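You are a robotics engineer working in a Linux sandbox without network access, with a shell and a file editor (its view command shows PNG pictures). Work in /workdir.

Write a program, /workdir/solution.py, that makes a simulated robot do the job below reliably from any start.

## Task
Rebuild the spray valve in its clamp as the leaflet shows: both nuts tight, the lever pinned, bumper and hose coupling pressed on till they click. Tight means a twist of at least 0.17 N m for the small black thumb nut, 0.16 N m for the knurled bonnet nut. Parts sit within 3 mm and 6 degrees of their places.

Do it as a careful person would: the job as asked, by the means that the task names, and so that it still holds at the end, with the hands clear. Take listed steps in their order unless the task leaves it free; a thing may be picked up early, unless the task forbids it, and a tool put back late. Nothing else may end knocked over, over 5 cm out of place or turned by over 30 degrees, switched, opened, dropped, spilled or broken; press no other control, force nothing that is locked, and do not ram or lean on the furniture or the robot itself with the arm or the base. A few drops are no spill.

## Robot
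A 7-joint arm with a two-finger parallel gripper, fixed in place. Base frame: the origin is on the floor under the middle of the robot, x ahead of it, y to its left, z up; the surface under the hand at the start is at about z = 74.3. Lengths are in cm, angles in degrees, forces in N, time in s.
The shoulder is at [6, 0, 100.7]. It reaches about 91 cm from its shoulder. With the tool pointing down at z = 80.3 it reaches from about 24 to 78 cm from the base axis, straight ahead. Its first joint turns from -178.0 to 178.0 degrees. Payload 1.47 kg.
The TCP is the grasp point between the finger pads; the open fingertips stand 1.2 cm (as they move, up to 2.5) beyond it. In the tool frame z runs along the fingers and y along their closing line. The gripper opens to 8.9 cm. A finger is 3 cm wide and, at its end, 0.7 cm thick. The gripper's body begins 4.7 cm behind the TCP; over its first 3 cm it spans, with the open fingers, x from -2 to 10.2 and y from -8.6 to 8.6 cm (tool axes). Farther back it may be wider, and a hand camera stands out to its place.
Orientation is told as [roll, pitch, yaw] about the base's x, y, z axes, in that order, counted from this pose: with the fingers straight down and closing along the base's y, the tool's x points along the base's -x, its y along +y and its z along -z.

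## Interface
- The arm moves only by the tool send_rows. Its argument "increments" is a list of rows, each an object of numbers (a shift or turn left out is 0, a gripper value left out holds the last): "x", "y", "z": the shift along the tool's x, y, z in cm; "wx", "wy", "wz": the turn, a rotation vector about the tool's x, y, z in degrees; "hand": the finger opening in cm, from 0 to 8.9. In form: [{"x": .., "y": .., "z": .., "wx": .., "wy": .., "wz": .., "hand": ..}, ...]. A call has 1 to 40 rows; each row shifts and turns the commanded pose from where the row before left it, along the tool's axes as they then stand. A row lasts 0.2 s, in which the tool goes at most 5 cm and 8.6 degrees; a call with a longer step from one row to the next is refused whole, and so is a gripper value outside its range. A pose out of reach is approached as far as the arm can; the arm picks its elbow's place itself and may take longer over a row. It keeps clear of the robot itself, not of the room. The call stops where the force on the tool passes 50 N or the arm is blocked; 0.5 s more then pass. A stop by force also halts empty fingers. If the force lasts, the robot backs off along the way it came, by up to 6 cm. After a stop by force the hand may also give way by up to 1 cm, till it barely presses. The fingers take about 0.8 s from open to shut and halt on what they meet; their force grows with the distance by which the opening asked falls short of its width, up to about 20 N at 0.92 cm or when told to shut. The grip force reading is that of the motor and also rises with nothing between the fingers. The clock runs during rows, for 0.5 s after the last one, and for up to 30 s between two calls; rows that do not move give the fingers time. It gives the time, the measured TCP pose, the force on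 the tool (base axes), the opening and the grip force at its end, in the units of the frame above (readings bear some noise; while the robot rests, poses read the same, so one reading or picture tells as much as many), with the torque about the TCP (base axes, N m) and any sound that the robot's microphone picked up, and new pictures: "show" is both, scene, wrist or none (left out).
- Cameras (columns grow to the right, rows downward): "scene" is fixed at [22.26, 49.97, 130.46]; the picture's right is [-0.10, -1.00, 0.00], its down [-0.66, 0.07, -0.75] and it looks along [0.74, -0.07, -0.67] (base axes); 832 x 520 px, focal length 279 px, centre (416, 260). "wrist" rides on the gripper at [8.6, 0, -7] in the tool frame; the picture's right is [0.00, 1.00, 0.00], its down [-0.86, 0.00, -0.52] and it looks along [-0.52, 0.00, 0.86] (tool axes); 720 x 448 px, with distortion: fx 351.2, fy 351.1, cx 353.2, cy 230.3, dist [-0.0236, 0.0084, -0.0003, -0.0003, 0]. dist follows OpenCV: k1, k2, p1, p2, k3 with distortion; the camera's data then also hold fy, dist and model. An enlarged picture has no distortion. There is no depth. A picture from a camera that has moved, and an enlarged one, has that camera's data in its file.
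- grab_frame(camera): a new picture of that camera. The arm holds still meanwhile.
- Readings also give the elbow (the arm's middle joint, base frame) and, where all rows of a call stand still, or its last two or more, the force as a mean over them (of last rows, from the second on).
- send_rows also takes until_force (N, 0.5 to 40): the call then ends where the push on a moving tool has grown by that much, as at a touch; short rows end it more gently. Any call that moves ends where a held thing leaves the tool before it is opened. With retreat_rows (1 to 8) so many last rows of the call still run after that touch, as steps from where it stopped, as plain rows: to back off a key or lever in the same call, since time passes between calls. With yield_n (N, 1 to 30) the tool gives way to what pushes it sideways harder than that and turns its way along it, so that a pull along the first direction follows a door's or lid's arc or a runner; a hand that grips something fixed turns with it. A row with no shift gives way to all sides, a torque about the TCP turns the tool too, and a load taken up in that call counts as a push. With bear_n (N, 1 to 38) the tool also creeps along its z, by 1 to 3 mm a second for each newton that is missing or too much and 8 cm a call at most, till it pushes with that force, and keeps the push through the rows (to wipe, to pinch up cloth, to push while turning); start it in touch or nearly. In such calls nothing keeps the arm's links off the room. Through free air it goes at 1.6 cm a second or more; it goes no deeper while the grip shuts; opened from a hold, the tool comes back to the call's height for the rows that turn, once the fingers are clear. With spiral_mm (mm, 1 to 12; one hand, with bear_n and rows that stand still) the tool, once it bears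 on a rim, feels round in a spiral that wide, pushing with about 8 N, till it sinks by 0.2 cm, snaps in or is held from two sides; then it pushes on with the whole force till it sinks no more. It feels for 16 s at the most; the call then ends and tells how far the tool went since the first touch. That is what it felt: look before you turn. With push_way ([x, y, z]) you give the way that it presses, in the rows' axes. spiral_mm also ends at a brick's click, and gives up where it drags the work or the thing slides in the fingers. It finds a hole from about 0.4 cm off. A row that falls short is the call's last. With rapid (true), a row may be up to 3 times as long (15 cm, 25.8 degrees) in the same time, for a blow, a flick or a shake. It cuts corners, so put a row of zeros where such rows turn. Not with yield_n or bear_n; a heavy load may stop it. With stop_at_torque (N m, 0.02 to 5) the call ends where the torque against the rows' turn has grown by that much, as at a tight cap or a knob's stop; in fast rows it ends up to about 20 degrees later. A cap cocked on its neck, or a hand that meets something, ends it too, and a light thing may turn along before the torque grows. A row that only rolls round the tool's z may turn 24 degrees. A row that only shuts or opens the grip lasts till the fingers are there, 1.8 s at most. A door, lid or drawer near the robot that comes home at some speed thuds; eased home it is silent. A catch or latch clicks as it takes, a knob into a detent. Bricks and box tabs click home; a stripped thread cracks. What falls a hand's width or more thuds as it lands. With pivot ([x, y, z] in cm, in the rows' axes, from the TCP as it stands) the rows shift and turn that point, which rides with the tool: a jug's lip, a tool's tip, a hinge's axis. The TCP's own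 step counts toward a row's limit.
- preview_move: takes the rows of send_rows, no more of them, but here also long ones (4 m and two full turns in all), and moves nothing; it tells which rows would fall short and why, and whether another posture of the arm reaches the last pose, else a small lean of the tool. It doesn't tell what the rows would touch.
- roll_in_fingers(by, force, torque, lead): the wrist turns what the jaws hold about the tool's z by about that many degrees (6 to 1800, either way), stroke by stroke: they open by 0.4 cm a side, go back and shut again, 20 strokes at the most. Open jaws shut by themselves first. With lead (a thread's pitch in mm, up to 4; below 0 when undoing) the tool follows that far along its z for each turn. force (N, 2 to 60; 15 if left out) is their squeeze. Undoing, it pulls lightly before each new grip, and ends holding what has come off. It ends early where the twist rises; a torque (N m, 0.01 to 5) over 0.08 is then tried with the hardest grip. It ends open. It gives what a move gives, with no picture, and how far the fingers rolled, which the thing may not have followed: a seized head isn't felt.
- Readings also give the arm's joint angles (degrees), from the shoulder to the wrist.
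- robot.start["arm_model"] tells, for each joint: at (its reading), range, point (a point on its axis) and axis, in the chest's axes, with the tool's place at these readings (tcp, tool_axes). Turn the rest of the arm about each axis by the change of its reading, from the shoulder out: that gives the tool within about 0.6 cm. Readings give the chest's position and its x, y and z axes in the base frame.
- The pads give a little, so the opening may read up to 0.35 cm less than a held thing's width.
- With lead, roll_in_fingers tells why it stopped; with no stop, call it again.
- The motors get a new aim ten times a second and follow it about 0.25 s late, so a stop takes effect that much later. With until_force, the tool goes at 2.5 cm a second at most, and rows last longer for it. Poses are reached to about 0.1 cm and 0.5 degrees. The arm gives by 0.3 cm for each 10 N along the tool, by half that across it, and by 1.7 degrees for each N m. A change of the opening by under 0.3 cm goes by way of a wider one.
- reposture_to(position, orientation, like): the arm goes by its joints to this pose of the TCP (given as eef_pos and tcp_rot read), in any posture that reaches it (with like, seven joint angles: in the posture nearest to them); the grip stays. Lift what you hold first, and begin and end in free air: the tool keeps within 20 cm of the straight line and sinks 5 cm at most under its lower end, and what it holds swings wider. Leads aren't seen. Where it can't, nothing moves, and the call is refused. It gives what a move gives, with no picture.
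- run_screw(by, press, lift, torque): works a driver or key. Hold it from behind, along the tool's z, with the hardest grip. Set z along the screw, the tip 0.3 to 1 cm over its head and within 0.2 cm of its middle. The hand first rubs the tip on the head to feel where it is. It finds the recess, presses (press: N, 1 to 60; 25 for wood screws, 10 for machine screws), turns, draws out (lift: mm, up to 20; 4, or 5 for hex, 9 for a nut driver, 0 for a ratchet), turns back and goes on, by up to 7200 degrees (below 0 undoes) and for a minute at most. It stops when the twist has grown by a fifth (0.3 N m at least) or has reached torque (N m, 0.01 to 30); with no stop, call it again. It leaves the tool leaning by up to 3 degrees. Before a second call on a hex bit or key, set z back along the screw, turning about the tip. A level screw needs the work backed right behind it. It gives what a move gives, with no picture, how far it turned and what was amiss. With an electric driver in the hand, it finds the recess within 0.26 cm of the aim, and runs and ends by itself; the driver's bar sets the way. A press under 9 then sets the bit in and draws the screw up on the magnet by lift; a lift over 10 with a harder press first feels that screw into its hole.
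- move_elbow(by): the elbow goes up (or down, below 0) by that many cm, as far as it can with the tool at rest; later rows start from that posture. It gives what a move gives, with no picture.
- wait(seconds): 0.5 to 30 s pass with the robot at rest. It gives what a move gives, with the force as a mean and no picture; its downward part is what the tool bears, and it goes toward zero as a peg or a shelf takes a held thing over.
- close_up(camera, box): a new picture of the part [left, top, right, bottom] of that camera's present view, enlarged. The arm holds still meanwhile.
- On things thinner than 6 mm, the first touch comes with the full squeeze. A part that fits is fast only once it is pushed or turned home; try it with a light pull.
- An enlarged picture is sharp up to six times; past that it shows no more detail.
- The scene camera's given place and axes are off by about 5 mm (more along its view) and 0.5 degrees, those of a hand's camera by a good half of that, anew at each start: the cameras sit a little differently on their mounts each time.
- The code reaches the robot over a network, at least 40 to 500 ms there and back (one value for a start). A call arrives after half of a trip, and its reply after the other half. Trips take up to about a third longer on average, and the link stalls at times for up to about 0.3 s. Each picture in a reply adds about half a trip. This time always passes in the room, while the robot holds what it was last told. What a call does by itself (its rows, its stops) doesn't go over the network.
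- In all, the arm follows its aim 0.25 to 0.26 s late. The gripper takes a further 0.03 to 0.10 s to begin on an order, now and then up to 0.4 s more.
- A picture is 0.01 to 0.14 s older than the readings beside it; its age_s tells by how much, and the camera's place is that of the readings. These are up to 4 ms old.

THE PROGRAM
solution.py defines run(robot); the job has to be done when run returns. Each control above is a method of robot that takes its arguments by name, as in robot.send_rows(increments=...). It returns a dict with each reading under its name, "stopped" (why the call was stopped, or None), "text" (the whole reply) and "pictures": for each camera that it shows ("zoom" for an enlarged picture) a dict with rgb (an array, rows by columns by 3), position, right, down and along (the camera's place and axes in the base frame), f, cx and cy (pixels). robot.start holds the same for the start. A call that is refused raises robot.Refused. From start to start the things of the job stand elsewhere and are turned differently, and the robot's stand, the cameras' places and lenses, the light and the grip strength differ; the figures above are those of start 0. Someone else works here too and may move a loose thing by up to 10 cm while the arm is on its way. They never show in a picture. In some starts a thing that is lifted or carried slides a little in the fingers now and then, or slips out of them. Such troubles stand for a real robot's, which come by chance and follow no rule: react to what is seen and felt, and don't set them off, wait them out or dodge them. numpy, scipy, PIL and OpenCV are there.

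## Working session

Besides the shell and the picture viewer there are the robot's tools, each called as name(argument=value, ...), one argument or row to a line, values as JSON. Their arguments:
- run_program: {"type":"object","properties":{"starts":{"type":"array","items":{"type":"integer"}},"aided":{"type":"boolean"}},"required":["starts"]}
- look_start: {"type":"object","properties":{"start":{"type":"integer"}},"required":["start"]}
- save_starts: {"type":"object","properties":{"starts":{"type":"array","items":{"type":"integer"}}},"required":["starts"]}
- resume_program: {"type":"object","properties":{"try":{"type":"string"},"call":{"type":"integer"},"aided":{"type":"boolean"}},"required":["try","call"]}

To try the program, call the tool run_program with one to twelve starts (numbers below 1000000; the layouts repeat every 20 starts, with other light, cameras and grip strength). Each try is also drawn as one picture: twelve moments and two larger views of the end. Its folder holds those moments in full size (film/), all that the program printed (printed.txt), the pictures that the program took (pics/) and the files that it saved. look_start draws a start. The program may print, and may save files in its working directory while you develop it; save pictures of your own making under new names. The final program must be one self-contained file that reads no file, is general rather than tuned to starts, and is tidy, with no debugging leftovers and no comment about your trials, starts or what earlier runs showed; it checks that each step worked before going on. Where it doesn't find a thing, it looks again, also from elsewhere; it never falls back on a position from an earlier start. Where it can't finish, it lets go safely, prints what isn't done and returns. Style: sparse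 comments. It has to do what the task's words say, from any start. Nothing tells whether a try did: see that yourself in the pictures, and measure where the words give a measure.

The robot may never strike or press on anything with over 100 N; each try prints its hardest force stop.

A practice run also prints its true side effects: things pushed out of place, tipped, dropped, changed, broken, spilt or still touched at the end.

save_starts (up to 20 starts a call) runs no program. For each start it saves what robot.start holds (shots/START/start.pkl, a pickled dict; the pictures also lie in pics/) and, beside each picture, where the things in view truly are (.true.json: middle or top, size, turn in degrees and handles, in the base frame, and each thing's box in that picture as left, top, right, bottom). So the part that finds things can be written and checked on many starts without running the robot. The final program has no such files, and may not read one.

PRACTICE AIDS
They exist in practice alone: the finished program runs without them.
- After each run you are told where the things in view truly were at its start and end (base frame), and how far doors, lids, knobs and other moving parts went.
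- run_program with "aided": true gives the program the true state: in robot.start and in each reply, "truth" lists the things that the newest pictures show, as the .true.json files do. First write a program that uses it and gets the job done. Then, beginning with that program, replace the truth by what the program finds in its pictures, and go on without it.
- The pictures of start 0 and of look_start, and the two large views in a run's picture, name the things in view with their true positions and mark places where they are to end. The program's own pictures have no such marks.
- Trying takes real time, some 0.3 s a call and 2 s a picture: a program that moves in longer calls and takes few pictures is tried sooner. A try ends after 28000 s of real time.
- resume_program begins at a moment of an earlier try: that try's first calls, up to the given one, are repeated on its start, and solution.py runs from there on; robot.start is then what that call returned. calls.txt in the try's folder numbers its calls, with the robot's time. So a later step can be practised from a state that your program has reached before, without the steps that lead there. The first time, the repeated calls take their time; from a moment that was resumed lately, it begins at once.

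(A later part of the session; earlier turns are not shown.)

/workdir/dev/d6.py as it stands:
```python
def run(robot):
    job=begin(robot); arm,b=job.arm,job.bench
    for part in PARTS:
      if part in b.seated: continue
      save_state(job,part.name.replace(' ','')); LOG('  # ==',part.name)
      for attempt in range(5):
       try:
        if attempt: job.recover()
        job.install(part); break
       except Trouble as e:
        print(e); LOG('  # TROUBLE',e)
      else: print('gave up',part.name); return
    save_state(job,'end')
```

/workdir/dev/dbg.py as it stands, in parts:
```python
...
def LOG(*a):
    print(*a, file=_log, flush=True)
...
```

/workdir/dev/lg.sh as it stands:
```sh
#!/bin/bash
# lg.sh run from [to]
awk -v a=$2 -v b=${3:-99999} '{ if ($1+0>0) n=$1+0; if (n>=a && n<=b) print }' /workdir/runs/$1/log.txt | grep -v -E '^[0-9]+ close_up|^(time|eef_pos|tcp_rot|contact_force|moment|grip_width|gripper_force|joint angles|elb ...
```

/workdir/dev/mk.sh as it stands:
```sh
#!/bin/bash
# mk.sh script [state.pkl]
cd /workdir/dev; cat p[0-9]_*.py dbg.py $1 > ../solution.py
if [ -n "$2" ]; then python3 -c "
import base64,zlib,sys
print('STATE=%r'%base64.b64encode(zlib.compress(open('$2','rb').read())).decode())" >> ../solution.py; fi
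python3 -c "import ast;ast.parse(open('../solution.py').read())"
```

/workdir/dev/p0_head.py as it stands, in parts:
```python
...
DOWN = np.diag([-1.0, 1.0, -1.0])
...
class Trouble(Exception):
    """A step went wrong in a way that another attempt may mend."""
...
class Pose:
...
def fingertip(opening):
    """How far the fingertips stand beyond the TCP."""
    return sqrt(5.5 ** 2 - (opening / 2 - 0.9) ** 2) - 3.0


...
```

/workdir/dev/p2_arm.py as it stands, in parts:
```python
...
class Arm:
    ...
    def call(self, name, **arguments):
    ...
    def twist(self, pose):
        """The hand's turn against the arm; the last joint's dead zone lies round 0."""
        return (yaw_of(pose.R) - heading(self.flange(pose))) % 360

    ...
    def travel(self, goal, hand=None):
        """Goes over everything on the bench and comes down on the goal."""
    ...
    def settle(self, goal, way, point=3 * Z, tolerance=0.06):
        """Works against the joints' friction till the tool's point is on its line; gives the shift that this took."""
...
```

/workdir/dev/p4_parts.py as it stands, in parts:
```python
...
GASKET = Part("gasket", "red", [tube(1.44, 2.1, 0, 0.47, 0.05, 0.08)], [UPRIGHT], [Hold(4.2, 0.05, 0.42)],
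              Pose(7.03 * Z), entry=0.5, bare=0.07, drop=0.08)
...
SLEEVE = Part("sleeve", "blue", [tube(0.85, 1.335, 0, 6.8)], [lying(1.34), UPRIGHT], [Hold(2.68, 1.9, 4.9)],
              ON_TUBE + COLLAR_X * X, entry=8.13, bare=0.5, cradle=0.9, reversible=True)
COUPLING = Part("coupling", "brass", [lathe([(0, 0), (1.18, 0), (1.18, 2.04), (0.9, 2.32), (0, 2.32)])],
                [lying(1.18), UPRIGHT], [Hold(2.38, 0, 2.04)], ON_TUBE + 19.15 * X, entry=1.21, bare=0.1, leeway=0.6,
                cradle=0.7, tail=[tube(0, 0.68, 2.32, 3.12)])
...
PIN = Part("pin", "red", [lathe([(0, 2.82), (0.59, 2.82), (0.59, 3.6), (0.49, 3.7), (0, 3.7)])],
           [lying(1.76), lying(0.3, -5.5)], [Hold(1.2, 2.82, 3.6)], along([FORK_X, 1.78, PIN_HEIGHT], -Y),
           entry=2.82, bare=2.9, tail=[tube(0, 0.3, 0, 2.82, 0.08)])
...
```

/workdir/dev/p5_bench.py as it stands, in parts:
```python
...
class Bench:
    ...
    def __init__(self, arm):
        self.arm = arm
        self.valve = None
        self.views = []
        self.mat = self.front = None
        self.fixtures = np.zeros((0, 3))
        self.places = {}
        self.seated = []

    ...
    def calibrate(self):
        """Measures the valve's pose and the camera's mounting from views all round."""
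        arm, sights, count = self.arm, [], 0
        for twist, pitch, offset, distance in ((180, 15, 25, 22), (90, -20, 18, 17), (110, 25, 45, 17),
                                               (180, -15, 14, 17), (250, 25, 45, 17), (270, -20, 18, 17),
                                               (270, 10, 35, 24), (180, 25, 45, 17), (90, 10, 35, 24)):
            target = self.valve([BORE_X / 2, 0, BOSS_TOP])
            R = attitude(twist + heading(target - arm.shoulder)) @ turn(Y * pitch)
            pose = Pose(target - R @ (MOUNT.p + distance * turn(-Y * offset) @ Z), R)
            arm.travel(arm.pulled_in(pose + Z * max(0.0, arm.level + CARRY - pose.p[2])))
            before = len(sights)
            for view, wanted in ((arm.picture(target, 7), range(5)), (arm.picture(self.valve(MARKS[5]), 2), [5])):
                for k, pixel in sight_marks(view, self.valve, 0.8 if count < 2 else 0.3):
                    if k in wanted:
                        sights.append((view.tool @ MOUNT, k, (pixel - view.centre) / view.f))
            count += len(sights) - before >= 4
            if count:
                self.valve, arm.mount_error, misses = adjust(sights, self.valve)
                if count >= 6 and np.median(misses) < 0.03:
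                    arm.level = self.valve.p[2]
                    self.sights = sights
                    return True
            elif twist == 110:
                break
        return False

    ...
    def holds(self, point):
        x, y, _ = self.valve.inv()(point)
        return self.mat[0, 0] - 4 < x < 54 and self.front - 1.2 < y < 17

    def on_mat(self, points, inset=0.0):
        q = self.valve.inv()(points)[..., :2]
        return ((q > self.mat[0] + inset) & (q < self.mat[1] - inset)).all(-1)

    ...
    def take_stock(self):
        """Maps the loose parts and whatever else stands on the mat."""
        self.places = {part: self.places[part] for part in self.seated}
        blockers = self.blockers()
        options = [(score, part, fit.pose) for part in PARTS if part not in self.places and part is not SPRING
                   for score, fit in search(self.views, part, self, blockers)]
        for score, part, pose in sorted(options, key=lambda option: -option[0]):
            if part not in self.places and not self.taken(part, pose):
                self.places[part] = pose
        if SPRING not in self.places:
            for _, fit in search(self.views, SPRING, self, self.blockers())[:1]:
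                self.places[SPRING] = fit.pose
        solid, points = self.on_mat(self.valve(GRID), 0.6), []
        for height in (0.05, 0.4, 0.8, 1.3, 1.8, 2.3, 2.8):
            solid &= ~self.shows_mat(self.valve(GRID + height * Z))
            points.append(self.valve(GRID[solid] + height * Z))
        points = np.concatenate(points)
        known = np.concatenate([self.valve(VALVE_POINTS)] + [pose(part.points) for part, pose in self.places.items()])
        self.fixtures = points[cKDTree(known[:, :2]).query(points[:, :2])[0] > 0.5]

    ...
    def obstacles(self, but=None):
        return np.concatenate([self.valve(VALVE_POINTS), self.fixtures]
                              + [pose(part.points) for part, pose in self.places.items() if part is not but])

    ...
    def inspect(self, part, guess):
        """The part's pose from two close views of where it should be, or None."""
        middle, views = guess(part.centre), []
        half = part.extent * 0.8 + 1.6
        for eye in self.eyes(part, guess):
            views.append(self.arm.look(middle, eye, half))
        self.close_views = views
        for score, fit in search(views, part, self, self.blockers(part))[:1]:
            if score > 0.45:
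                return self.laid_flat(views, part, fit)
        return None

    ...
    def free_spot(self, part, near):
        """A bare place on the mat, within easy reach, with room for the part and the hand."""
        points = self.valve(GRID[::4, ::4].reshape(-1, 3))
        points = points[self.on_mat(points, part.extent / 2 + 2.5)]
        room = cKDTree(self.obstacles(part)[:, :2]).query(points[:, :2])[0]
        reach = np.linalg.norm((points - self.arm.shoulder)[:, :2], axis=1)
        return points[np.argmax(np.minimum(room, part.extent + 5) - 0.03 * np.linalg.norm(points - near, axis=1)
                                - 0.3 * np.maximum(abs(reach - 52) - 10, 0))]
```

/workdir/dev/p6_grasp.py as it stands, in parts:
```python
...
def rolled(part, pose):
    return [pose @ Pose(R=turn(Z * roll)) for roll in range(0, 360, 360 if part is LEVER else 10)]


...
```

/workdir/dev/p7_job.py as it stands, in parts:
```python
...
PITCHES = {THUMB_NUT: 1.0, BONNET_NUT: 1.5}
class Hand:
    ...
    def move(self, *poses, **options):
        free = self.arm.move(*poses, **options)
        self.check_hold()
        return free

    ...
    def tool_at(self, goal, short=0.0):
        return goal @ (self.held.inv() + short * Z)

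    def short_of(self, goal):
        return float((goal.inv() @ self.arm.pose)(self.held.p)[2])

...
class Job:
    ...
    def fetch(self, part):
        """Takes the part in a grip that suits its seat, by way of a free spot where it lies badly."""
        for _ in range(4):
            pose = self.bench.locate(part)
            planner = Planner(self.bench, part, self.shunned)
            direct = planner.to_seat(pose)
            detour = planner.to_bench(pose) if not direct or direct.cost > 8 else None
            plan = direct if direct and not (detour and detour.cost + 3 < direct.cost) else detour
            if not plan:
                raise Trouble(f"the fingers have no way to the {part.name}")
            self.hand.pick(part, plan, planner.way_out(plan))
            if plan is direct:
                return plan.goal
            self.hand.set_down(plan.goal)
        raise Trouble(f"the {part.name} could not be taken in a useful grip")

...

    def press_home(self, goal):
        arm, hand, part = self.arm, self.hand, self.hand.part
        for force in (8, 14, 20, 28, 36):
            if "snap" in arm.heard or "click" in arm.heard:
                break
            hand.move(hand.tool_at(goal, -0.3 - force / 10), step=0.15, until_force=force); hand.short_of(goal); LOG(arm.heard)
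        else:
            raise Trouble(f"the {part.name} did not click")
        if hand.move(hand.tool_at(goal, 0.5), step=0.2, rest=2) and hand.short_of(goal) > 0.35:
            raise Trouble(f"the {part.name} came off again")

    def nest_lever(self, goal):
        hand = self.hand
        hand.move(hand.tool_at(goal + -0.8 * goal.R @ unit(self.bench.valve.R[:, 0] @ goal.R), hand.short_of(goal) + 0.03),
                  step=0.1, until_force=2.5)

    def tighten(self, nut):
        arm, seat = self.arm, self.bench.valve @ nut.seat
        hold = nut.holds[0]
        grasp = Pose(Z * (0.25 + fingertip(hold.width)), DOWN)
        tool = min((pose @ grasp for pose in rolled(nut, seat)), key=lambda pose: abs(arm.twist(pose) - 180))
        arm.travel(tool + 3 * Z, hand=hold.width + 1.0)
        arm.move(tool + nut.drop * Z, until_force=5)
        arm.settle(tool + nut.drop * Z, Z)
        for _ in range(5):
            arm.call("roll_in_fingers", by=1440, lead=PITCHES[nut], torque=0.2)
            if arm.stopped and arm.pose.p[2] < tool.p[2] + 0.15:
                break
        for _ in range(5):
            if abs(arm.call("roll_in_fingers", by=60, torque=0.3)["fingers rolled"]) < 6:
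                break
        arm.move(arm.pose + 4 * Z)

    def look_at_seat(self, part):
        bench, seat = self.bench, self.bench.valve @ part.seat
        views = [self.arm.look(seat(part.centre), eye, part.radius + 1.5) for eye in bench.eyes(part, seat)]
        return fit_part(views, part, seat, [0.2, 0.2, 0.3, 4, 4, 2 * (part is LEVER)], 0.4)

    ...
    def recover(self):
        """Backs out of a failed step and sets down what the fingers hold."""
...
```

```bash
cd /workdir/dev; W=150 ./lg.sh 024_start7 425 470 | grep -E -B14 -A8 "^snap" | head -40; grep -n -E "thud|TROUBLE" ../runs/024_start7/log.txt | cut -c1-140
```

```text
451 936.0 send {4} [25.13 -1.65 6.41] 148.6 [1.8 3.1] F [-0.2 -0.6 -0.4] Mz 0.01 w 2.42 28.3 
452 944.6 send {40} [22.88 -0.07 15.56] -6.1 [-0.1 -0.4] F [-0.3 0.4 -0.5] Mz 0.02 w 2.42 28.0 
453 945.6 send {2} [22.89 -0.08 15.46] 0.0 [-0.3 0.1] F [1.1 0.6 0.4] Mz 0.0 w 2.42 27.6 
454 947.2 send {5} [22.89 -0.04 8.97] -0.1 [0.1 -0.1] F [0.8 -0.2 -1.5] Mz 0.03 w 2.42 27.7 
 # measure coupling q0.76 L5.5 [0.07 -0.01 -0.03] [0.1 2.2 -0. ] true-fit [0.07 0.07 -0.02] {'tilt': 94}
456 948.7 send {3} [22.25 -0.13 6.62] -0.1 [-0. -2.1] F [0.1 -0.4 -0.6] Mz -0.05 w 2.42 27.6 
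457 949.7 send {2} [22.26 0.03 6.73] -0.1 [-0. -2.1] F [0.6 0.1 0.1] Mz 0.02 w 2.42 27.6 
458 952.3 send {11, until_force: 6} [21.33 -0.01 6.63] -0.1 [-0.1 -2.4] F [-0.8 -1.5 -1.5] Mz 0.04 w 2.42 28.1 stopped in row 10: the force on the too
 # short coupling 0.58 side [0.08 -0.03] F [1.5 -1.5 -0.8]
459 954.2 send {13, until_force: 8} [21.31 -0.02 6.64] -0.1 [-0. -2.5] F [0.7 1. -3. ] Mz 0.0 w 2.42 27.7 stopped in row 6: the force on the tool chan
 # short coupling 0.57 side [0.11 -0.1 ] F [3. 1. 0.7]

460 957.9 send {17, until_force: 14} [20.71 -0.03 6.64] 0.0 [0. -2.7] F [2. -1.8 -3.2] Mz 0.03 w 2.42 27.7 stopped in row 15: the force on the tool ch
 # short coupling -0.03 side [0.12 -0.11] F [3.2 -1.8 2. ]
snap
461 959.5 send {5} [20.78 0.01 6.64] 0.7 [-0.4 -1.4] F [-5. -6.7 -1.3] Mz 0.07 w 2.42 27.9 
 # short coupling 0.0 side [0.08 -0.11] F [1.3 -6.7 -5. ]
462 961.6 send {2} [20.78 0.01 6.64] 0.7 [-0.4 -1.4] F [-0.4 0.6 -0.5] Mz -0.01 w 3.31 0.0 
463 963.0 send {4} [20.74 0.17 10.77] 1.2 [-0.3 -0.5] F [0.1 0.8 0.7] Mz 0.02 w 3.31 0.1 
464 964.2 send {2} [20.76 0.26 15.64] 1.6 [-0.2 0.4] F [-0.4 0.8 0.2] Mz 0.02 w 3.31 0.1 
465 967.6 repo [23.6 -6.54 15.97] -155.4 [0.8 0.2] F [-0.2 -0.1 -0.3] Mz -0.01 w 3.31 0.1 
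466 969.4 send {3} [23.59 -6.55 15.96] -155.3 [0.8 0.2] F [-0.3 -0.1 0.1] Mz 0.02 w 8.89 0.1 
468 970.9 repo [15.15 -2.04 15.95] -114.8 [0.2 -0.4] F [-0.3 0.1 -0.5] Mz 0.02 w 8.89 0.0 
18:264 670.4 send {5} [24.58  0.03  9.36] 0.0 [-0.1  0.1] F [ 0.4  0.4 -0.5] Mz -0.02 w 0.0 15.6 [8, 55, 25, 59, -22, 70, -105] stopped in r
19:  # TROUBLE the sleeve slipped out
147:  # TROUBLE the coupling did not go in
243:  # TROUBLE the coupling did not go in
246:  # TROUBLE the coupling slipped out
```

View /workdir/runs/024_start7/film.png

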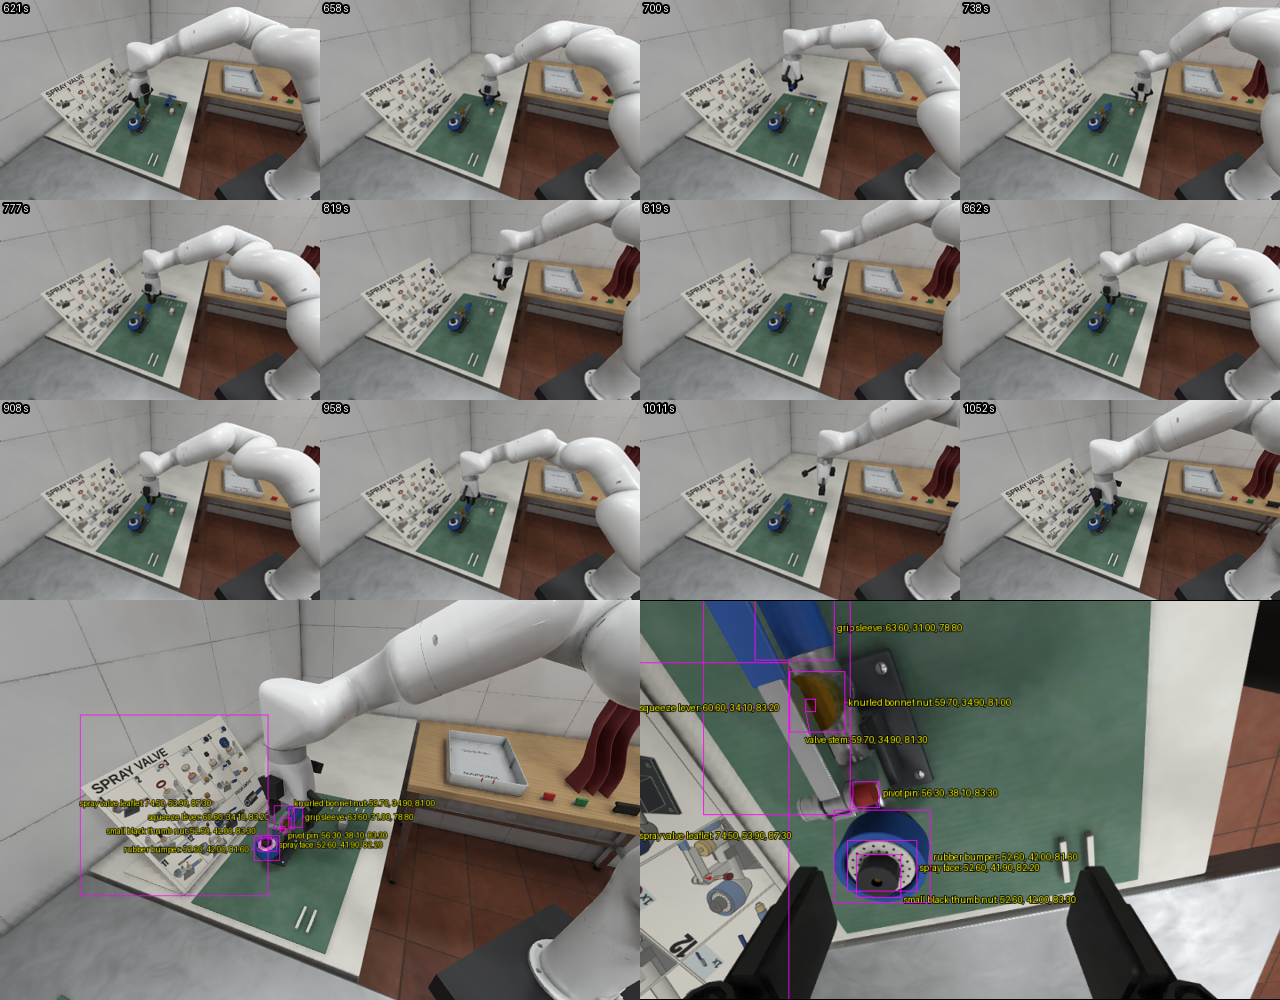

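```bash
cd /workdir/dev; python3 - <<'E'
s=open('p4_parts.py').read()
s=s.replace("bare=0.1, leeway=0.6,","bare=0.1, leeway=0.9,")
open('p4_parts.py','w').write(s)
s=open('p5_bench.py').read()
s=s.replace("        self.fixtures = np.zeros((0, 3))\n","        self.fixtures = np.zeros((0, 3))\n        self.cradles = {}\n")
s=s.replace("        solid, points = self.on_mat(","""        for part in (GASKET, SLEEVE, COUPLING, PIN):
            if part in self.places and part not in self.seated:
                self.cradles.setdefault(part, self.places[part](part.points))
        solid, points = self.on_mat(""")
s=s.replace("cKDTree(self.obstacles(part)[:, :2]).query(points[:, :2])[0]\n        reach","cKDTree(np.vstack([self.obstacles(part), *self.cradles.values()])[:, :2]).query(points[:, :2])[0]\n        reach")
s=s.replace("                    self.sights = sights\n","").replace("        self.close_views = views\n","")
open('p5_bench.py','w').write(s)
s=open('p7_job.py').read()
a=s.index("    def press_home"); b=s.index("    def look_at_seat")
s=s[:a]+'''    def press_home(self, goal):
        arm, hand, part = self.arm, self.hand, self.hand.part
        forces = [10, 16, 22, 30]
        while "snap" not in arm.heard and "click" not in arm.heard:
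            if not forces:
                raise Trouble(f"the {part.name} did not click")
            hand.move(hand.tool_at(goal, -0.3 - forces[0] / 10), step=0.15, until_force=forces.pop(0))
        home = hand.short_of(goal)
        hand.move(hand.tool_at(goal, home + (0.4 if part is COUPLING else 0.15)), rest=2)
        if hand.short_of(goal) > 0.3:
            raise Trouble(f"the {part.name} came off again")
        hand.move(hand.tool_at(goal, home))

    def nest_lever(self, goal):
        """Slides the lever's eye along the fork's floor up to the backstop."""
        hand = self.hand
        hand.move(hand.tool_at(goal + -0.9 * self.bench.valve.R[:, 0], hand.short_of(goal) + 0.03),
                  step=0.1, until_force=2.5)

    def tighten(self, nut):
        arm, width = self.arm, nut.holds[0].width
        grasp = Pose(Z * (0.3 + fingertip(width)), DOWN)
        tool = min((pose @ grasp for pose in rolled(nut, self.bench.valve @ nut.seat)),
                   key=lambda pose: abs(arm.twist(pose) - 180))
        arm.travel(tool + 3 * Z, hand=width + 1.0)
        arm.move(tool + nut.drop * Z, until_force=5)
        arm.settle(tool + nut.drop * Z, Z)
        for _ in range(6):
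            arm.call("roll_in_fingers", by=900, lead=PITCHES[nut] * (arm.pose.p[2] > tool.p[2]), torque=0.2)
            if arm.stopped and arm.pose.p[2] < tool.p[2] + 0.2:
                break
        for _ in range(5):
            if abs(arm.call("roll_in_fingers", by=60, torque=0.3)["fingers rolled"]) < 6:
                break
        arm.move(arm.pose + 4 * Z)

'''+s[b:]
open('p7_job.py','w').write(s)
s=open('d6.py').read()
s=s.replace("      else: print('gave up',part.name); return\n","""       except GiveUp as e:
        print('GIVEUP',e); LOG('  # GIVEUP',e); break
      else:
        print('gave up',part.name)
        try: job.recover()
        except Trouble: pass
""").replace("range(5)","range(4)")
open('d6.py','w').write(s)
E
grep -h -m3 "roll" ../runs/021_start7/log.txt ../runs/020_start4/log.txt | cut -c1-420 | head -4; ./mk.sh d6.py
```

```text
124 233.0 roll {by: 1440, lead: 1, torque: 0.2} [ 0.02 -0.04 11.56] 89.8 [0.2 0.8] F [ 0.5 -0.5 -0.2] Mz 0.02 w 3.76 0.1 [52, 39, -20, 82, 15, 62, 164]  {'mean force': [-0.07, 0.17, -0.18], 'fingers rolled': 1030.0, 'strokes': 7}
fingers rolled: 1030.0
126 292.6 roll {by: 1440, lead: 1, torque: 0.2} [-0.   -0.04 11.33] 89.2 [-0.  -0.1] F [-0.8  0.1 -0.3] Mz 0.02 w 3.76 0.0 [52, 39, -19, 82, 14, 61, 166]  {'mean force': [0.07, 0.05, 0.04], 'fingers rolled': 900.0, 'strokes': 6}
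```

run_program(
  starts=[0,1,2,3,5,6,8,9,11,12],
  aided=true,
)

```text
start 0: the program ran to its end; ended at 1670 s after 762 calls; force stops 0; side effects: none; picture: runs/025_start0/film.png
truly, at the start (base frame, cm): face gasket middle [33.4, 38.5, 74.5], turned -72.0 degrees; spray face middle [46.7, 44.0, 74.7], turned -87.0 degrees; valve spring middle [66.8, 29.4, 75.2], turned 121.0 degrees; valve stem middle [35.0, 12.5, 75.4], turned 58.0 degrees; grip sleeve middle [56.8, 11.6, 75.6], turned 45.0 degrees; squeeze lever middle [63.6, 19.6, 74.9], turned 173.0 degrees; pivot pin middle [47.4, 14.1, 76.1], turned -45.0 degrees; small black thumb nut middle [40.7, 13.7, 74.9], turned -33.0 degrees; rubber bumper middle [38.6, 53.3, 75.5], turned 161.0 degrees; knurled bonnet nut middle [39.0, 35.0, 75.0], turned 99.0 degrees; hose coupling middle [52.3, 5.7, 75.5], turned -135.0 degrees
truly, at the end (base frame, cm): spray face middle [42.0, 38.5, 82.2], turned -157.0 degrees; valve spring middle [59.0, 32.4, 74.9], turned 69.0 degrees; grip sleeve middle [53.0, 27.4, 78.7], turned 45.0 degrees; squeeze lever middle [49.9, 30.6, 82.3], turned -45.0 degrees; pivot pin middle [41.5, 22.0, 74.8], turned -49.0 degrees; small black thumb nut middle [42.0, 38.5, 83.3], turned -109.0 degrees; rubber bumper middle [42.0, 38.5, 81.6], turned 171.0 degrees; knurled bonnet nut middle [49.1, 31.4, 81.0], turned 169.0 degrees; hose coupling middle [56.6, 23.9, 78.8], turned 154.0 degrees; spray valve leaflet middle [72.1, 44.5, 87.3], turned -40.0 degrees
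the spring is no longer where it was
the fingers have no way to the spring
the fingers have no way to the spring
the fingers have no way to the spring
gave up spring
the pin did not go in
the pin did not go in
the pin did not go in
the pin did not go in
gave up pin

start 1: the program ran to its end; ended at 839 s after 370 calls; force stops 0; side effects: none; picture: runs/025_start1/film.png
truly, at the start (base frame, cm): face gasket middle [28.8, 44.3, 74.5], turned -53.0 degrees; spray face middle [39.4, 37.3, 74.7], turned 44.0 degrees; valve spring middle [32.2, 48.3, 75.2], turned 161.0 degrees; valve stem middle [46.8, 49.5, 75.7], turned 47.0 degrees; grip sleeve middle [49.7, 25.7, 75.6], turned 45.0 degrees; squeeze lever middle [59.2, 32.3, 74.9], turned 179.0 degrees; pivot pin middle [40.4, 28.3, 76.1], turned -45.0 degrees; small black thumb nut middle [28.2, 32.7, 74.9], turned 84.0 degrees; rubber bumper middle [33.8, 59.7, 75.5], turned 165.0 degrees; knurled bonnet nut middle [52.1, 43.7, 75.0], turned 12.0 degrees; hose coupling middle [45.2, 19.8, 75.5], turned -135.0 degrees
truly, at the end (base frame, cm): spray face middle [34.9, 52.6, 82.2], turned -8.0 degrees; valve stem middle [42.0, 45.5, 81.3], turned 146.0 degrees; grip sleeve middle [46.0, 41.6, 78.8], turned 45.0 degrees; squeeze lever middle [42.9, 44.8, 83.2], turned -45.0 degrees; pivot pin middle [38.7, 48.7, 83.3], turned -45.0 degrees; small black thumb nut middle [34.9, 52.6, 83.3], turned -24.0 degrees; rubber bumper middle [34.9, 52.6, 81.6], turned -165.0 degrees; knurled bonnet nut middle [42.0, 45.5, 81.0], turned 121.0 degrees; hose coupling middle [49.5, 38.0, 78.8], turned -24.0 degrees; spray valve leaflet middle [59.3, 65.0, 87.3], turned -51.0 degrees
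the spring is no longer where it was

start 2: the program ran to its end; ended at 1055 s after 414 calls; force stops 0; side effects: none; picture: runs/025_start2/film.png
truly, at the start (base frame, cm): face gasket middle [43.2, -5.5, 75.1], turned -82.0 degrees; spray face middle [46.5, -15.2, 74.7], turned 177.0 degrees; valve spring middle [52.0, -19.8, 75.2], turned -109.0 degrees; valve stem middle [50.3, -3.1, 75.7], turned 122.0 degrees; grip sleeve middle [48.4, -42.0, 75.6], turned 0.0 degrees; squeeze lever middle [60.5, -43.4, 74.9], turned -106.0 degrees; small black thumb nut middle [51.3, -27.1, 74.9], turned 143.0 degrees; rubber bumper middle [57.4, -7.9, 75.5], turned 140.0 degrees; knurled bonnet nut middle [66.1, -20.4, 75.0], turned -89.0 degrees; hose coupling middle [41.0, -42.9, 75.5], turned 180.0 degrees; rinse jet middle [58.4, 33.0, 75.0], turned -90.0 degrees
truly, at the end (base frame, cm): spray face middle [56.9, -12.5, 82.2], turned -99.0 degrees; valve stem middle [56.9, -22.5, 81.3], turned -28.0 degrees; grip sleeve middle [56.9, -28.1, 78.7], turned -1.0 degrees; squeeze lever middle [56.9, -23.7, 83.2], turned -90.0 degrees; pivot pin middle [56.8, -17.9, 83.3], turned -90.0 degrees; small black thumb nut middle [56.9, -12.5, 83.3], turned 45.0 degrees; rubber bumper middle [56.9, -12.5, 81.6], turned 160.0 degrees; knurled bonnet nut middle [56.9, -22.5, 81.0], turned 47.0 degrees; hose coupling middle [56.9, -33.1, 78.8], turned 173.0 degrees; spray valve leaflet middle [84.8, -23.0, 87.3], turned -100.0 degrees
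the fingers met something near the lever

start 3: the program ran to its end; ended at 1041 s after 566 calls; force stops 1, the hardest at 50 N; side effects: none; picture: runs/025_start3/film.png
truly, at the start (base frame, cm): face gasket middle [56.0, 0.0, 74.5], turned -98.0 degrees; spray face middle [45.9, 1.8, 74.7], turned 1.0 degrees; valve spring middle [73.8, -2.9, 75.2], turned -152.0 degrees; valve stem middle [76.7, 1.2, 75.7], turned -25.0 degrees; grip sleeve middle [58.4, -32.0, 75.6], turned 0.0 degrees; squeeze lever middle [62.3, -19.8, 74.9], turned 50.0 degrees; pivot pin middle [53.6, -23.5, 76.1], turned -90.0 degrees; small black thumb nut middle [73.3, -20.5, 74.9], turned -100.0 degrees; rubber bumper middle [67.6, 9.7, 75.5], turned -143.0 degrees; knurled bonnet nut middle [76.5, -31.7, 75.0], turned -84.0 degrees; hose coupling middle [50.9, -33.0, 75.5], turned 180.0 degrees
truly, at the end (base frame, cm): face gasket middle [66.9, -2.4, 81.5], turned -99.0 degrees; spray face middle [66.9, -2.5, 82.2], turned -48.0 degrees; grip sleeve middle [66.9, -18.1, 78.8], turned 180.0 degrees; squeeze lever middle [66.9, -13.8, 83.2], turned -91.0 degrees; pivot pin middle [66.8, -7.9, 83.3], turned -91.0 degrees; small black thumb nut middle [66.9, -2.5, 83.3], turned -174.0 degrees; rubber bumper middle [66.9, -2.5, 81.6], turned 7.0 degrees; knurled bonnet nut middle [66.9, -12.5, 81.5], turned 54.0 degrees; spray valve leaflet middle [93.2, -12.5, 87.3], turned -98.0 degrees
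the arm did not get there (the force on the tool passed its limit at 50 N (the readings are from after the stop); the commanded pose is now the measured one)
GIVEUP the bonnet nut was not found
the sleeve did not go in
the sleeve slipped out
the fingers met something near the lever
the fingers met something near the lever
the fingers met something near the lever

start 5: the program ran to its end; ended at 983 s after 354 calls; force stops 0; side effects: none; picture: runs/025_start5/film.png
truly, at the start (base frame, cm): face gasket middle [28.2, 42.9, 74.5], turned -19.0 degrees; spray face middle [32.8, 60.7, 74.7], turned 150.0 degrees; valve spring middle [47.3, 50.0, 75.2], turned -61.0 degrees; valve stem middle [35.8, 36.5, 75.7], turned -25.0 degrees; grip sleeve middle [49.7, 18.6, 75.6], turned 45.0 degrees; squeeze lever middle [62.5, 29.4, 74.9], turned -8.0 degrees; pivot pin middle [40.4, 21.2, 76.1], turned -45.0 degrees; small black thumb nut middle [53.8, 23.7, 74.9], turned -50.0 degrees; rubber bumper middle [38.1, 52.6, 75.5], turned -124.0 degrees; knurled bonnet nut middle [33.0, 18.9, 75.0], turned -70.0 degrees; hose coupling middle [45.2, 12.7, 75.5], turned -135.0 degrees; spray valve leaflet middle [64.0, 56.0, 87.3], turned -50.0 degrees
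truly, at the end (base frame, cm): spray face middle [35.0, 45.6, 82.2], turned 148.0 degrees; valve stem middle [42.1, 38.5, 81.3], turned 145.0 degrees; grip sleeve middle [46.0, 34.5, 78.7], turned 44.0 degrees; squeeze lever middle [42.8, 37.6, 83.2], turned -45.0 degrees; pivot pin middle [38.7, 41.6, 83.3], turned -45.0 degrees; small black thumb nut middle [34.9, 45.5, 83.3], turned 124.0 degrees; rubber bumper middle [34.9, 45.5, 81.6], turned 18.0 degrees; knurled bonnet nut middle [42.0, 38.5, 81.0], turned 30.0 degrees; spray valve leaflet middle [64.0, 56.0, 87.3], turned -50.0 degrees

start 6: the program ran to its end; ended at 1747 s after 1075 calls; force stops 0; side effects: none; picture: runs/025_start6/film.png
truly, at the start (base frame, cm): face gasket middle [46.7, -8.4, 74.5], turned -73.0 degrees; spray face middle [67.8, -19.6, 74.7], turned 119.0 degrees; valve spring middle [55.6, 3.3, 74.9], turned 146.0 degrees; valve stem middle [32.6, -39.2, 75.4], turned 161.0 degrees; grip sleeve middle [48.4, -42.0, 75.6], turned 0.0 degrees; squeeze lever middle [51.7, -27.6, 74.9], turned 67.0 degrees; pivot pin middle [43.6, -33.5, 76.1], turned -90.0 degrees; small black thumb nut middle [34.5, -9.3, 74.6], turned -19.0 degrees; rubber bumper middle [61.8, -1.8, 75.5], turned 18.0 degrees; knurled bonnet nut middle [52.4, -58.5, 74.7], turned 127.0 degrees; hose coupling middle [41.0, -42.9, 75.5], turned 180.0 degrees
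truly, at the end (base frame, cm): spray face middle [57.0, -12.5, 82.2], turned 118.0 degrees; valve spring middle [55.6, 3.3, 74.9], turned 146.0 degrees; grip sleeve middle [56.9, -28.1, 78.7], turned -180.0 degrees; squeeze lever middle [57.0, -23.6, 82.3], turned -90.0 degrees; pivot pin middle [62.0, -2.4, 74.8], turned -152.0 degrees; small black thumb nut middle [56.9, -12.5, 83.3], turned -93.0 degrees; rubber bumper middle [56.9, -12.5, 81.6], turned -172.0 degrees; knurled bonnet nut middle [56.9, -22.5, 81.0], turned 46.0 degrees; hose coupling middle [56.9, -33.1, 78.8], turned -177.0 degrees; spray valve leaflet middle [85.1, -25.6, 87.3], turned -96.0 degrees; rinse jet middle [58.4, 33.0, 75.0], turned -90.0 degrees; rinse jet middle [64.4, 33.0, 75.0], turned -90.0 degrees; brass thumb nut middle [71.9, 31.5, 75.0], turned -90.0 degrees; thin rinse arm middle [50.4, 42.0, 75.3], turned -90.0 degrees
GIVEUP the spring was not found
the fingers met something near the stem
the pin did not go in
the pin did not go in
the pin did not go in
the pin did not go in
gave up pin

start 8: the program ran to its end; ended at 1307 s after 627 calls; force stops 0; side effects: none; picture: runs/025_start8/film.png
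truly, at the start (base frame, cm): face gasket middle [40.5, 39.9, 74.5], turned -18.0 degrees; spray face middle [66.1, 43.4, 74.7], turned -65.0 degrees; valve spring middle [28.1, 43.1, 74.9], turned -67.0 degrees; valve stem middle [56.9, 50.7, 75.7], turned 107.0 degrees; grip sleeve middle [67.4, 22.2, 75.6], turned 45.0 degrees; squeeze lever middle [55.4, 33.8, 74.9], turned -126.0 degrees; pivot pin middle [58.1, 24.8, 76.1], turned -45.0 degrees; small black thumb nut middle [49.1, 35.6, 74.9], turned 158.0 degrees; rubber bumper middle [43.0, 50.1, 75.5], turned 32.0 degrees; knurled bonnet nut middle [56.0, 16.3, 74.9], turned 58.0 degrees; hose coupling middle [62.9, 16.3, 75.5], turned -135.0 degrees
truly, at the end (base frame, cm): spray face middle [52.7, 49.1, 82.2], turned -105.0 degrees; valve stem middle [56.9, 50.7, 75.7], turned 107.0 degrees; grip sleeve middle [63.6, 38.0, 78.8], turned 45.0 degrees; squeeze lever middle [60.5, 41.2, 82.3], turned -45.0 degrees; pivot pin middle [51.3, 32.0, 74.8], turned 49.0 degrees; small black thumb nut middle [52.6, 49.1, 83.3], turned -16.0 degrees; rubber bumper middle [52.6, 49.1, 81.6], turned 42.0 degrees; knurled bonnet nut middle [59.7, 42.0, 81.0], turned 152.0 degrees; hose coupling middle [67.2, 34.5, 78.8], turned 38.0 degrees; spray valve leaflet middle [76.5, 62.6, 87.3], turned -43.0 degrees
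the fingers met something near the spray face
the fingers have no way to the stem
the fingers have no way to the stem
the fingers have no way to the stem
the fingers have no way to the stem
gave up stem
the fingers met something near the coupling
the pin did not go in
the fingers met something near the pin
the pin did not go in
the pin did not go in
gave up pin

start 9: the program ran to its end; ended at 919 s after 425 calls; force stops 0; side effects: none; picture: runs/025_start9/film.png
truly, at the start (base frame, cm): face gasket middle [46.5, 33.2, 75.0], turned -51.0 degrees; spray face middle [41.5, 16.7, 74.4], turned 102.0 degrees; valve spring middle [55.7, 33.2, 75.2], turned 165.0 degrees; valve stem middle [67.0, 39.5, 75.7], turned -15.0 degrees; grip sleeve middle [74.5, 8.0, 75.6], turned 45.0 degrees; squeeze lever middle [85.3, 9.1, 74.6], turned 100.0 degrees; pivot pin middle [65.1, 10.6, 76.1], turned -45.0 degrees; small black thumb nut middle [58.0, 28.2, 74.9], turned 120.0 degrees; rubber bumper middle [69.4, 16.9, 75.5], turned -52.0 degrees; knurled bonnet nut middle [51.2, 40.8, 75.0], turned 33.0 degrees; hose coupling middle [69.9, 2.1, 75.5], turned -135.0 degrees
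truly, at the end (base frame, cm): spray face middle [59.6, 35.0, 82.2], turned 68.0 degrees; valve stem middle [66.8, 27.9, 81.3], turned 26.0 degrees; grip sleeve middle [70.7, 23.9, 78.8], turned 45.0 degrees; squeeze lever middle [85.3, 9.1, 74.6], turned 100.0 degrees; pivot pin middle [63.4, 31.0, 83.3], turned -45.0 degrees; small black thumb nut middle [59.7, 34.9, 83.3], turned 174.0 degrees; rubber bumper middle [59.7, 34.9, 81.6], turned -32.0 degrees; knurled bonnet nut middle [66.8, 27.9, 81.0], turned 32.0 degrees; hose coupling middle [74.3, 20.3, 78.8], turned 51.0 degrees; spray valve leaflet middle [86.0, 44.9, 87.3], turned -42.0 degrees
the fingers met something near the bumper
the fingers have no way to the lever
the fingers have no way to the lever
the fingers have no way to the lever
the fingers have no way to the lever
gave up lever
the fingers met something near the pin

start 11: the program ran to its end; ended at 1133 s after 471 calls; force stops 0; side effects: none; picture: runs/025_start11/film.png
truly, at the start (base frame, cm): face gasket middle [25.2, 35.2, 75.3], turned -49.0 degrees; spray face middle [23.3, 27.3, 74.6], turned 144.0 degrees; valve spring middle [47.4, 7.5, 75.2], turned -171.0 degrees; valve stem middle [40.4, 7.8, 75.4], turned 156.0 degrees; grip sleeve middle [56.8, 11.6, 75.6], turned 45.0 degrees; squeeze lever middle [68.3, 16.3, 74.9], turned -71.0 degrees; pivot pin middle [47.4, 14.1, 76.1], turned -45.0 degrees; small black thumb nut middle [35.3, 35.4, 74.9], turned 174.0 degrees; rubber bumper middle [32.3, 42.0, 75.5], turned -127.0 degrees; knurled bonnet nut middle [49.3, 27.5, 75.0], turned -127.0 degrees; hose coupling middle [52.3, 5.7, 75.5], turned -135.0 degrees; rinse jet middle [10.9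, 71.7, 75.0], turned -45.0 degrees; rinse jet middle [15.1, 75.9, 75.0], turned -45.0 degrees; brass thumb nut middle [21.5, 80.2, 75.0], turned -45.0 degrees; thin rinse arm middle [-1.1, 72.4, 75.3], turned -45.0 degrees
truly, at the end (base frame, cm): spray face middle [42.0, 38.4, 82.2], turned 80.0 degrees; valve stem middle [49.1, 31.4, 81.3], turned 137.0 degrees; grip sleeve middle [53.0, 27.4, 78.7], turned -133.0 degrees; squeeze lever middle [49.9, 30.6, 83.2], turned -45.0 degrees; pivot pin middle [45.7, 34.6, 83.3], turned -45.0 degrees; small black thumb nut middle [42.0, 38.5, 83.3], turned -39.0 degrees; rubber bumper middle [42.0, 38.5, 81.6], turned 83.0 degrees; knurled bonnet nut middle [49.1, 31.4, 81.0], turned -17.0 degrees; hose coupling middle [56.6, 23.9, 78.8], turned -135.0 degrees; spray valve leaflet middle [65.2, 49.5, 87.3], turned -46.0 degrees
the lever did not go in
the lever slipped out

start 12: the program ran to its end; ended at 1618 s after 785 calls; force stops 0; side effects: none; picture: runs/025_start12/film.png
truly, at the start (base frame, cm): face gasket middle [43.7, 42.5, 74.5], turned -35.0 degrees; spray face middle [49.9, 22.2, 74.7], turned -137.0 degrees; valve spring middle [52.9, 15.1, 74.9], turned -103.0 degrees; valve stem middle [50.2, 45.8, 75.7], turned 133.0 degrees; grip sleeve middle [67.4, 22.2, 75.6], turned 45.0 degrees; squeeze lever middle [66.3, 38.2, 74.9], turned 61.0 degrees; pivot pin middle [58.1, 24.8, 76.1], turned -45.0 degrees; small black thumb nut middle [26.4, 41.1, 74.6], turned 1.0 degrees; rubber bumper middle [54.6, 61.5, 75.5], turned 25.0 degrees; knurled bonnet nut middle [34.3, 32.7, 74.7], turned 166.0 degrees; hose coupling middle [62.9, 16.3, 75.5], turned -135.0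 degrees
truly, at the end (base frame, cm): spray face middle [52.7, 49.1, 82.2], turned -27.0 degrees; valve stem middle [50.2, 45.8, 75.7], turned 133.0 degrees; grip sleeve middle [63.7, 38.0, 78.7], turned 45.0 degrees; squeeze lever middle [60.5, 41.2, 82.3], turned -45.0 degrees; pivot pin middle [52.0, 32.9, 74.8], turned -151.0 degrees; small black thumb nut middle [52.6, 49.1, 83.3], turned 35.0 degrees; rubber bumper middle [52.6, 49.1, 81.6], turned -35.0 degrees; knurled bonnet nut middle [59.7, 42.0, 81.0], turned -93.0 degrees; hose coupling middle [67.2, 34.5, 78.8], turned 58.0 degrees; spray valve leaflet middle [82.7, 57.4, 87.3], turned -40.0 degrees
the fingers met something near the spray face
the fingers met something near the spray face
the fingers met something near the thumb nut
the stem is no longer where it was
the stem is no longer where it was
the stem is no longer where it was
the stem is no longer where it was
gave up stem
the fingers met something near the coupling
the pin did not go in
the pin did not go in
the pin did not go in
the pin did not go in
gave up pin
```

```bash
cd /workdir/dev; for k in 2 3 6 8 9 12; do echo "-- $k"; W=175 ./lg.sh 025_start$k 0 | grep -B4 "TROUBLE the fingers met" | grep -E "until|send|TROUBLE" | sed -e 's/stopped in row/ROW/' | cut -c1-125; done
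```

```text
-- 2
348 949.4 send {6} [28.92 4.05 4.87] -15.5 [-0.1 0.2] F [0.7 0.5 0.1] Mz -0.01 w 2.57 0.1 
350 951.4 send {2, until_force: 5} [28.89 4.03 2.87] -15.5 [-0.1 0.2] F [-0.5 0.8 -0.5] Mz 0.02 w 2.57 0.0 
 # TROUBLE the fingers met something near the lever
-- 3
484 870.5 send {10} [17.58 -5.8 4.51] -35.1 [34.5 24.1] F [-0.8 0.2 -1. ] Mz 0.0 w 2.44 0.0 
486 872.2 send {2, until_force: 5} [16.94 -4.9 3.25] -35.1 [34.5 24.1] F [-0.7 -0.1 -0.7] Mz 0.01 w 2.44 0.3 ROW 2: the force
 # TROUBLE the fingers met something near the lever
496 904.7 send {10} [17.5 -5.87 4.6 ] -35.7 [33.9 24.3] F [0.5 -0.7 -0.3] Mz 0.04 w 2.96 0.0 
498 906.5 send {2, until_force: 5} [16.82 -4.79 3.27] -35.6 [33.8 24.4] F [-0.2 -0.4 0.3] Mz -0.01 w 2.96 0.0 ROW 2: the forc
 # TROUBLE the fingers met something near the lever
508 940.0 send {10} [17.67 -6.07 4.46] -35.5 [34.5 24.6] F [0.2 0.3 0.2] Mz 0.01 w 2.97 0.1 
510 941.7 send {2, until_force: 5} [17.13 -5.14 3.28] -35.4 [34.4 24.7] F [-0.2 0. -0.5] Mz 0.0 w 3.0 0.5 ROW 2: the force on
 # TROUBLE the fingers met something near the lever
-- 6
295 645.2 send {6} [26.55 -24.06 5.84] 130.2 [-0.1 0.2] F [-0.4 -0.6 -0.7] Mz 0.02 w 1.94 0.1 
297 647.4 send {2, until_force: 5} [26.52 -24.1 3.37] 130.2 [-0.1 0.2] F [-0. -0.5 0. ] Mz 0.01 w 1.94 0.1 
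 # TROUBLE the fingers met something near the stem
-- 8
83 144.9 send {7} [13.71 5.38 4.72] -100.0 [15.3 -3.2] F [-0.6 0.2 -0.4] Mz -0.01 w 5.56 0.1 
85 147.3 send {2, until_force: 5} [13.82 5.73 2.64] -100.0 [15.4 -3.2] F [0.6 0.4 -0.8] Mz 0.0 w 5.56 0.1 
 # TROUBLE the fingers met something near the spray face
299 807.1 send {6} [30.24 -16.2 5.76] -179.1 [-0. -3.2] F [0.4 0.2 -0.1] Mz 0.01 w 3.76 0.0 
301 809.6 send {2, until_force: 5} [30.26 -16.05 3.24] -179.1 [-0. -3.2] F [0.4 0.6 -0.8] Mz 0.0 w 3.76 0.1 
 # TROUBLE the fingers met something near the coupling
446 1039.3 send {6} [8.62 -11. 4.83] 163.2 [-0.1 0.8] F [0.4 -1. -0.2] Mz -0.03 w 2.56 0.0 
448 1041.7 send {2, until_force: 5} [8.87 -11.1 2.78] 163.2 [-0.1 0.8] F [0.4 -0.1 0.2] Mz -0.02 w 2.56 0.0 
 # TROUBLE the fingers met something near the pin
-- 9
142 404.7 send {6} [19.38 -5.95 5.44] 129.9 [-0.1 0. ] F [0.8 0.2 -0.3] Mz 0.01 w 7.06 0.1 
144 406.8 send {2, until_force: 5} [19.44 -5.93 3.03] 129.9 [-0.1 -0.1] F [-0.5 -0.2 0. ] Mz 0.01 w 7.06 0.1 
 # TROUBLE the fingers met something near the bumper
380 850.2 send {6} [20.77 -15.65 5.75] -90.1 [-0.2 0. ] F [1.1 1.1 -0.7] Mz -0.01 w 2.63 0.1 
382 852.0 send {2, until_force: 5} [20.8 -15.68 3.84] -90.1 [-0.2 0. ] F [0. -0.3 0.6] Mz -0.02 w 2.63 0.2 
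 # TROUBLE the fingers met something near the pin
-- 12
87 150.1 send {6} [17.17 -21.55 4.45] -99.9 [-3.9 1.9] F [0.9 0.6 -0.7] Mz -0.02 w 5.62 0.1 
89 153.0 send {2, until_force: 5} [17.1 -21.63 2.49] -99.9 [-3.9 1.9] F [-0.6 0.4 -0.2] Mz 0.0 w 5.62 0.0 
 # TROUBLE the fingers met something near the spray face
99 168.7 send {6} [16.94 -21.6 4.15] -99.9 [-4.1 1.7] F [-0.3 0.7 0.1] Mz 0.02 w 5.6 0.0 
101 171.5 send {2, until_force: 5} [16.96 -21.76 2.25] -99.9 [-4.1 1.7] F [0.1 0.6 0.4] Mz -0.03 w 5.6 0.0 
 # TROUBLE the fingers met something near the spray face
137 236.9 send {6} [-13.09 -24.23 4.52] -70.2 [-4.8 -2. ] F [0.1 -0.3 -0.6] Mz -0.01 w 3.78 0.1 
139 239.5 send {2, until_force: 5} [-12.87 -23.83 2.51] -69.8 [-4.5 -1.3] F [-0.1 0.5 0. ] Mz -0.01 w 3.78 0.1 
 # TROUBLE the fingers met something near the thumb nut
364 932.6 send {6} [30.35 -15.84 5.87] 179.6 [-0.1 -2. ] F [-0.8 0.6 0.4] Mz 0.01 w 3.77 0.1 
366 935.3 send {2, until_force: 5} [30.26 -15.7 3.16] 179.6 [-0.2 -2. ] F [0. 0.4 -1. ] Mz 0.0 w 3.77 0.1 
 # TROUBLE the fingers met something near the coupling
```

```bash
cd /workdir/dev; J=1 W=190 ./lg.sh 025_start9 376 392 | cut -c1-170;  J=1 W=190 ./lg.sh 025_start12 135 140 | cut -c1-170; grep -E "^(379|138|137) " ../runs/025_start9/log.txt ../runs/025_start12/log.txt | cut -c150-600
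```

```text
377 845.5 repo [15.7 -15.86 15.93] -114.8 [0.2 -0.2] F [-0.4 -0.2 -0.1] Mz 0.01 w 8.89 0.1 [3, 19, 11, 104, -4, 57, -4] 
 # laid_flat pin q0.54 L6.7 [-0.01 -0.01 -0.04] [-1.1 -0. -0. ] true-fit [-0.01 0.03 0.19] {'tilt': 90}
 # plan pin cost 1.4 at [21.07 -11.42 1.77] ax [-0. -1. 0.] tilts 0 0 grasp [-2.05 0. 4.41] way [-0. -3.3 0. ]
379 848.4 repo [21.03 -15.82 15.52] -90.1 [-0.1 0. ] F [-0.1 -0. -0.5] Mz 0.0 w 8.89 0.0 [17, 25, -10, 96, 5, 60, -39] 
380 850.2 send {6} [20.77 -15.65 5.75] -90.1 [-0.2 0. ] F [1.1 1.1 -0.7] Mz -0.01 w 2.63 0.1 [16, 33, -8, 101, 6, 47, -40] 
 # pick pin q0.53 L3.7 [-0.05 0.01 0.06] [0. 0. 0.] true-fit [0.05 0.02 0.13] {'tilt': 90}
382 852.0 send {2, until_force: 5} [20.8 -15.68 3.84] -90.1 [-0.2 0. ] F [0. -0.3 0.6] Mz -0.02 w 2.63 0.2 [16, 35, -8, 101, 6, 45, -40] 
 # TROUBLE the fingers met something near the pin
383 853.2 send {2} [20.8 -15.68 3.85] -90.1 [-0.2 0. ] F [-0.2 -1.1 0. ] Mz 0.05 w 3.64 0.2 [16, 35, -8, 101, 6, 45, -40] 
384 854.4 send {3} [20.73 -15.66 6.77] -90.1 [-0.2 0. ] F [0.5 -0.2 -0.8] Mz 0.0 w 3.64 0.0 [16, 32, -8, 100, 6, 48, -39] 
385 855.7 send {3} [20.63 -15.59 15.4 ] -90.1 [-0.2 0. ] F [0.1 -0.3 -0.8] Mz 0.0 w 3.64 0.1 [16, 25, -8, 96, 4, 60, -38] 
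386 856.8 repo [22.08 -16.62 16.01] -94.9 [-0. -0.2] F [-0.3 0.6 -0.8] Mz -0.02 w 3.64 0.0 [5, 24, 3, 96, -2, 60, -31] 
387 858.6 send {3} [22.11 -16.62 16.03] -95.0 [-0. -0.2] F [0.5 0.1 -0.8] Mz 0.01 w 8.87 0.0 [5, 24, 3, 96, -2, 60, -31] 
389 861.8 repo [17.49 -22.49 15.95] 144.8 [0.5 -0.6] F [0.5 -0.1 0.8] Mz 0.01 w 8.87 0.0 [14, 10, -7, 116, 1, 53, 87] 
391 864.6 repo [19.95 -20.3 19.82] 124.1 [0. -2.] F [0.6 0.1 0.4] Mz 0.0 w 8.87 0.1 [16, 13, -9, 105, 1, 60, 108] 
 # laid_flat thumb nut q0.77 L20.4 [0. -0. 0.01] [0. 0. 0.] true-fit [-0.05 -0.07 0.02] {'tilt': 0}
 # plan thumb nut cost 1.5 at [-12.96 -24.15 -0.29] ax [0. 0. 1.] tilts 5 5 grasp [-0.11 0. 2.72] way [0. 0. 0.]
136 234.8 repo [-13.38 -22.97 15.62] -70.3 [-4.5 -1.8] F [0.4 -0.5 0.1] Mz 0.01 w 8.85 0.1 [67, 8, -3, 118, 0, 59, -1] 
137 236.9 send {6} [-13.09 -24.23 4.52] -70.2 [-4.8 -2. ] F [0.1 -0.3 -0.6] Mz -0.01 w 3.78 0.1 [62, 18, 2, 126, -2, 42, 0] 
 # pick thumb nut q0.71 L9.4 [0. 0.03 -0.05] [0. 0. 0.] true-fit [0.04 -0.11 0.07] {'tilt': 0}
139 239.5 send {2, until_force: 5} [-12.87 -23.83 2.51] -69.8 [-4.5 -1.3] F [-0.1 0.5 0. ] Mz -0.01 w 3.78 0.1 [61, 21, 2, 126, -1, 38, -1] 
 # TROUBLE the fingers met something near the thumb nut
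140 240.9 send {2} [-12.87 -23.83 2.51] -69.8 [-4.5 -1.3] F [-0.2 -0.2 -0.4] Mz 0.01 w 4.78 0.0 [61, 21, 2, 126, -1, 38, -1] 
20.0]} [ 20.95 -13.1   16.03] 165.2 [0.  0.1] F [-0.2 -0.6  0.1] Mz 0.02 w 8.87 0.1 [15, 29, -6, 89, 3, 63, 68]  

0, -135.14]} [ 21.03 -15.82  15.52] -90.1 [-0.1  0. ] F [-0.1 -0.  -0.5] Mz 0.0 w 8.89 0.0 [17, 25, -10, 96, 5, 60, -39]  
2, 0]  {'mean force': [0.24, 0.15, -0.27]}

 59]  {'mean force': [0.13, 0.42, 0.33]}
```

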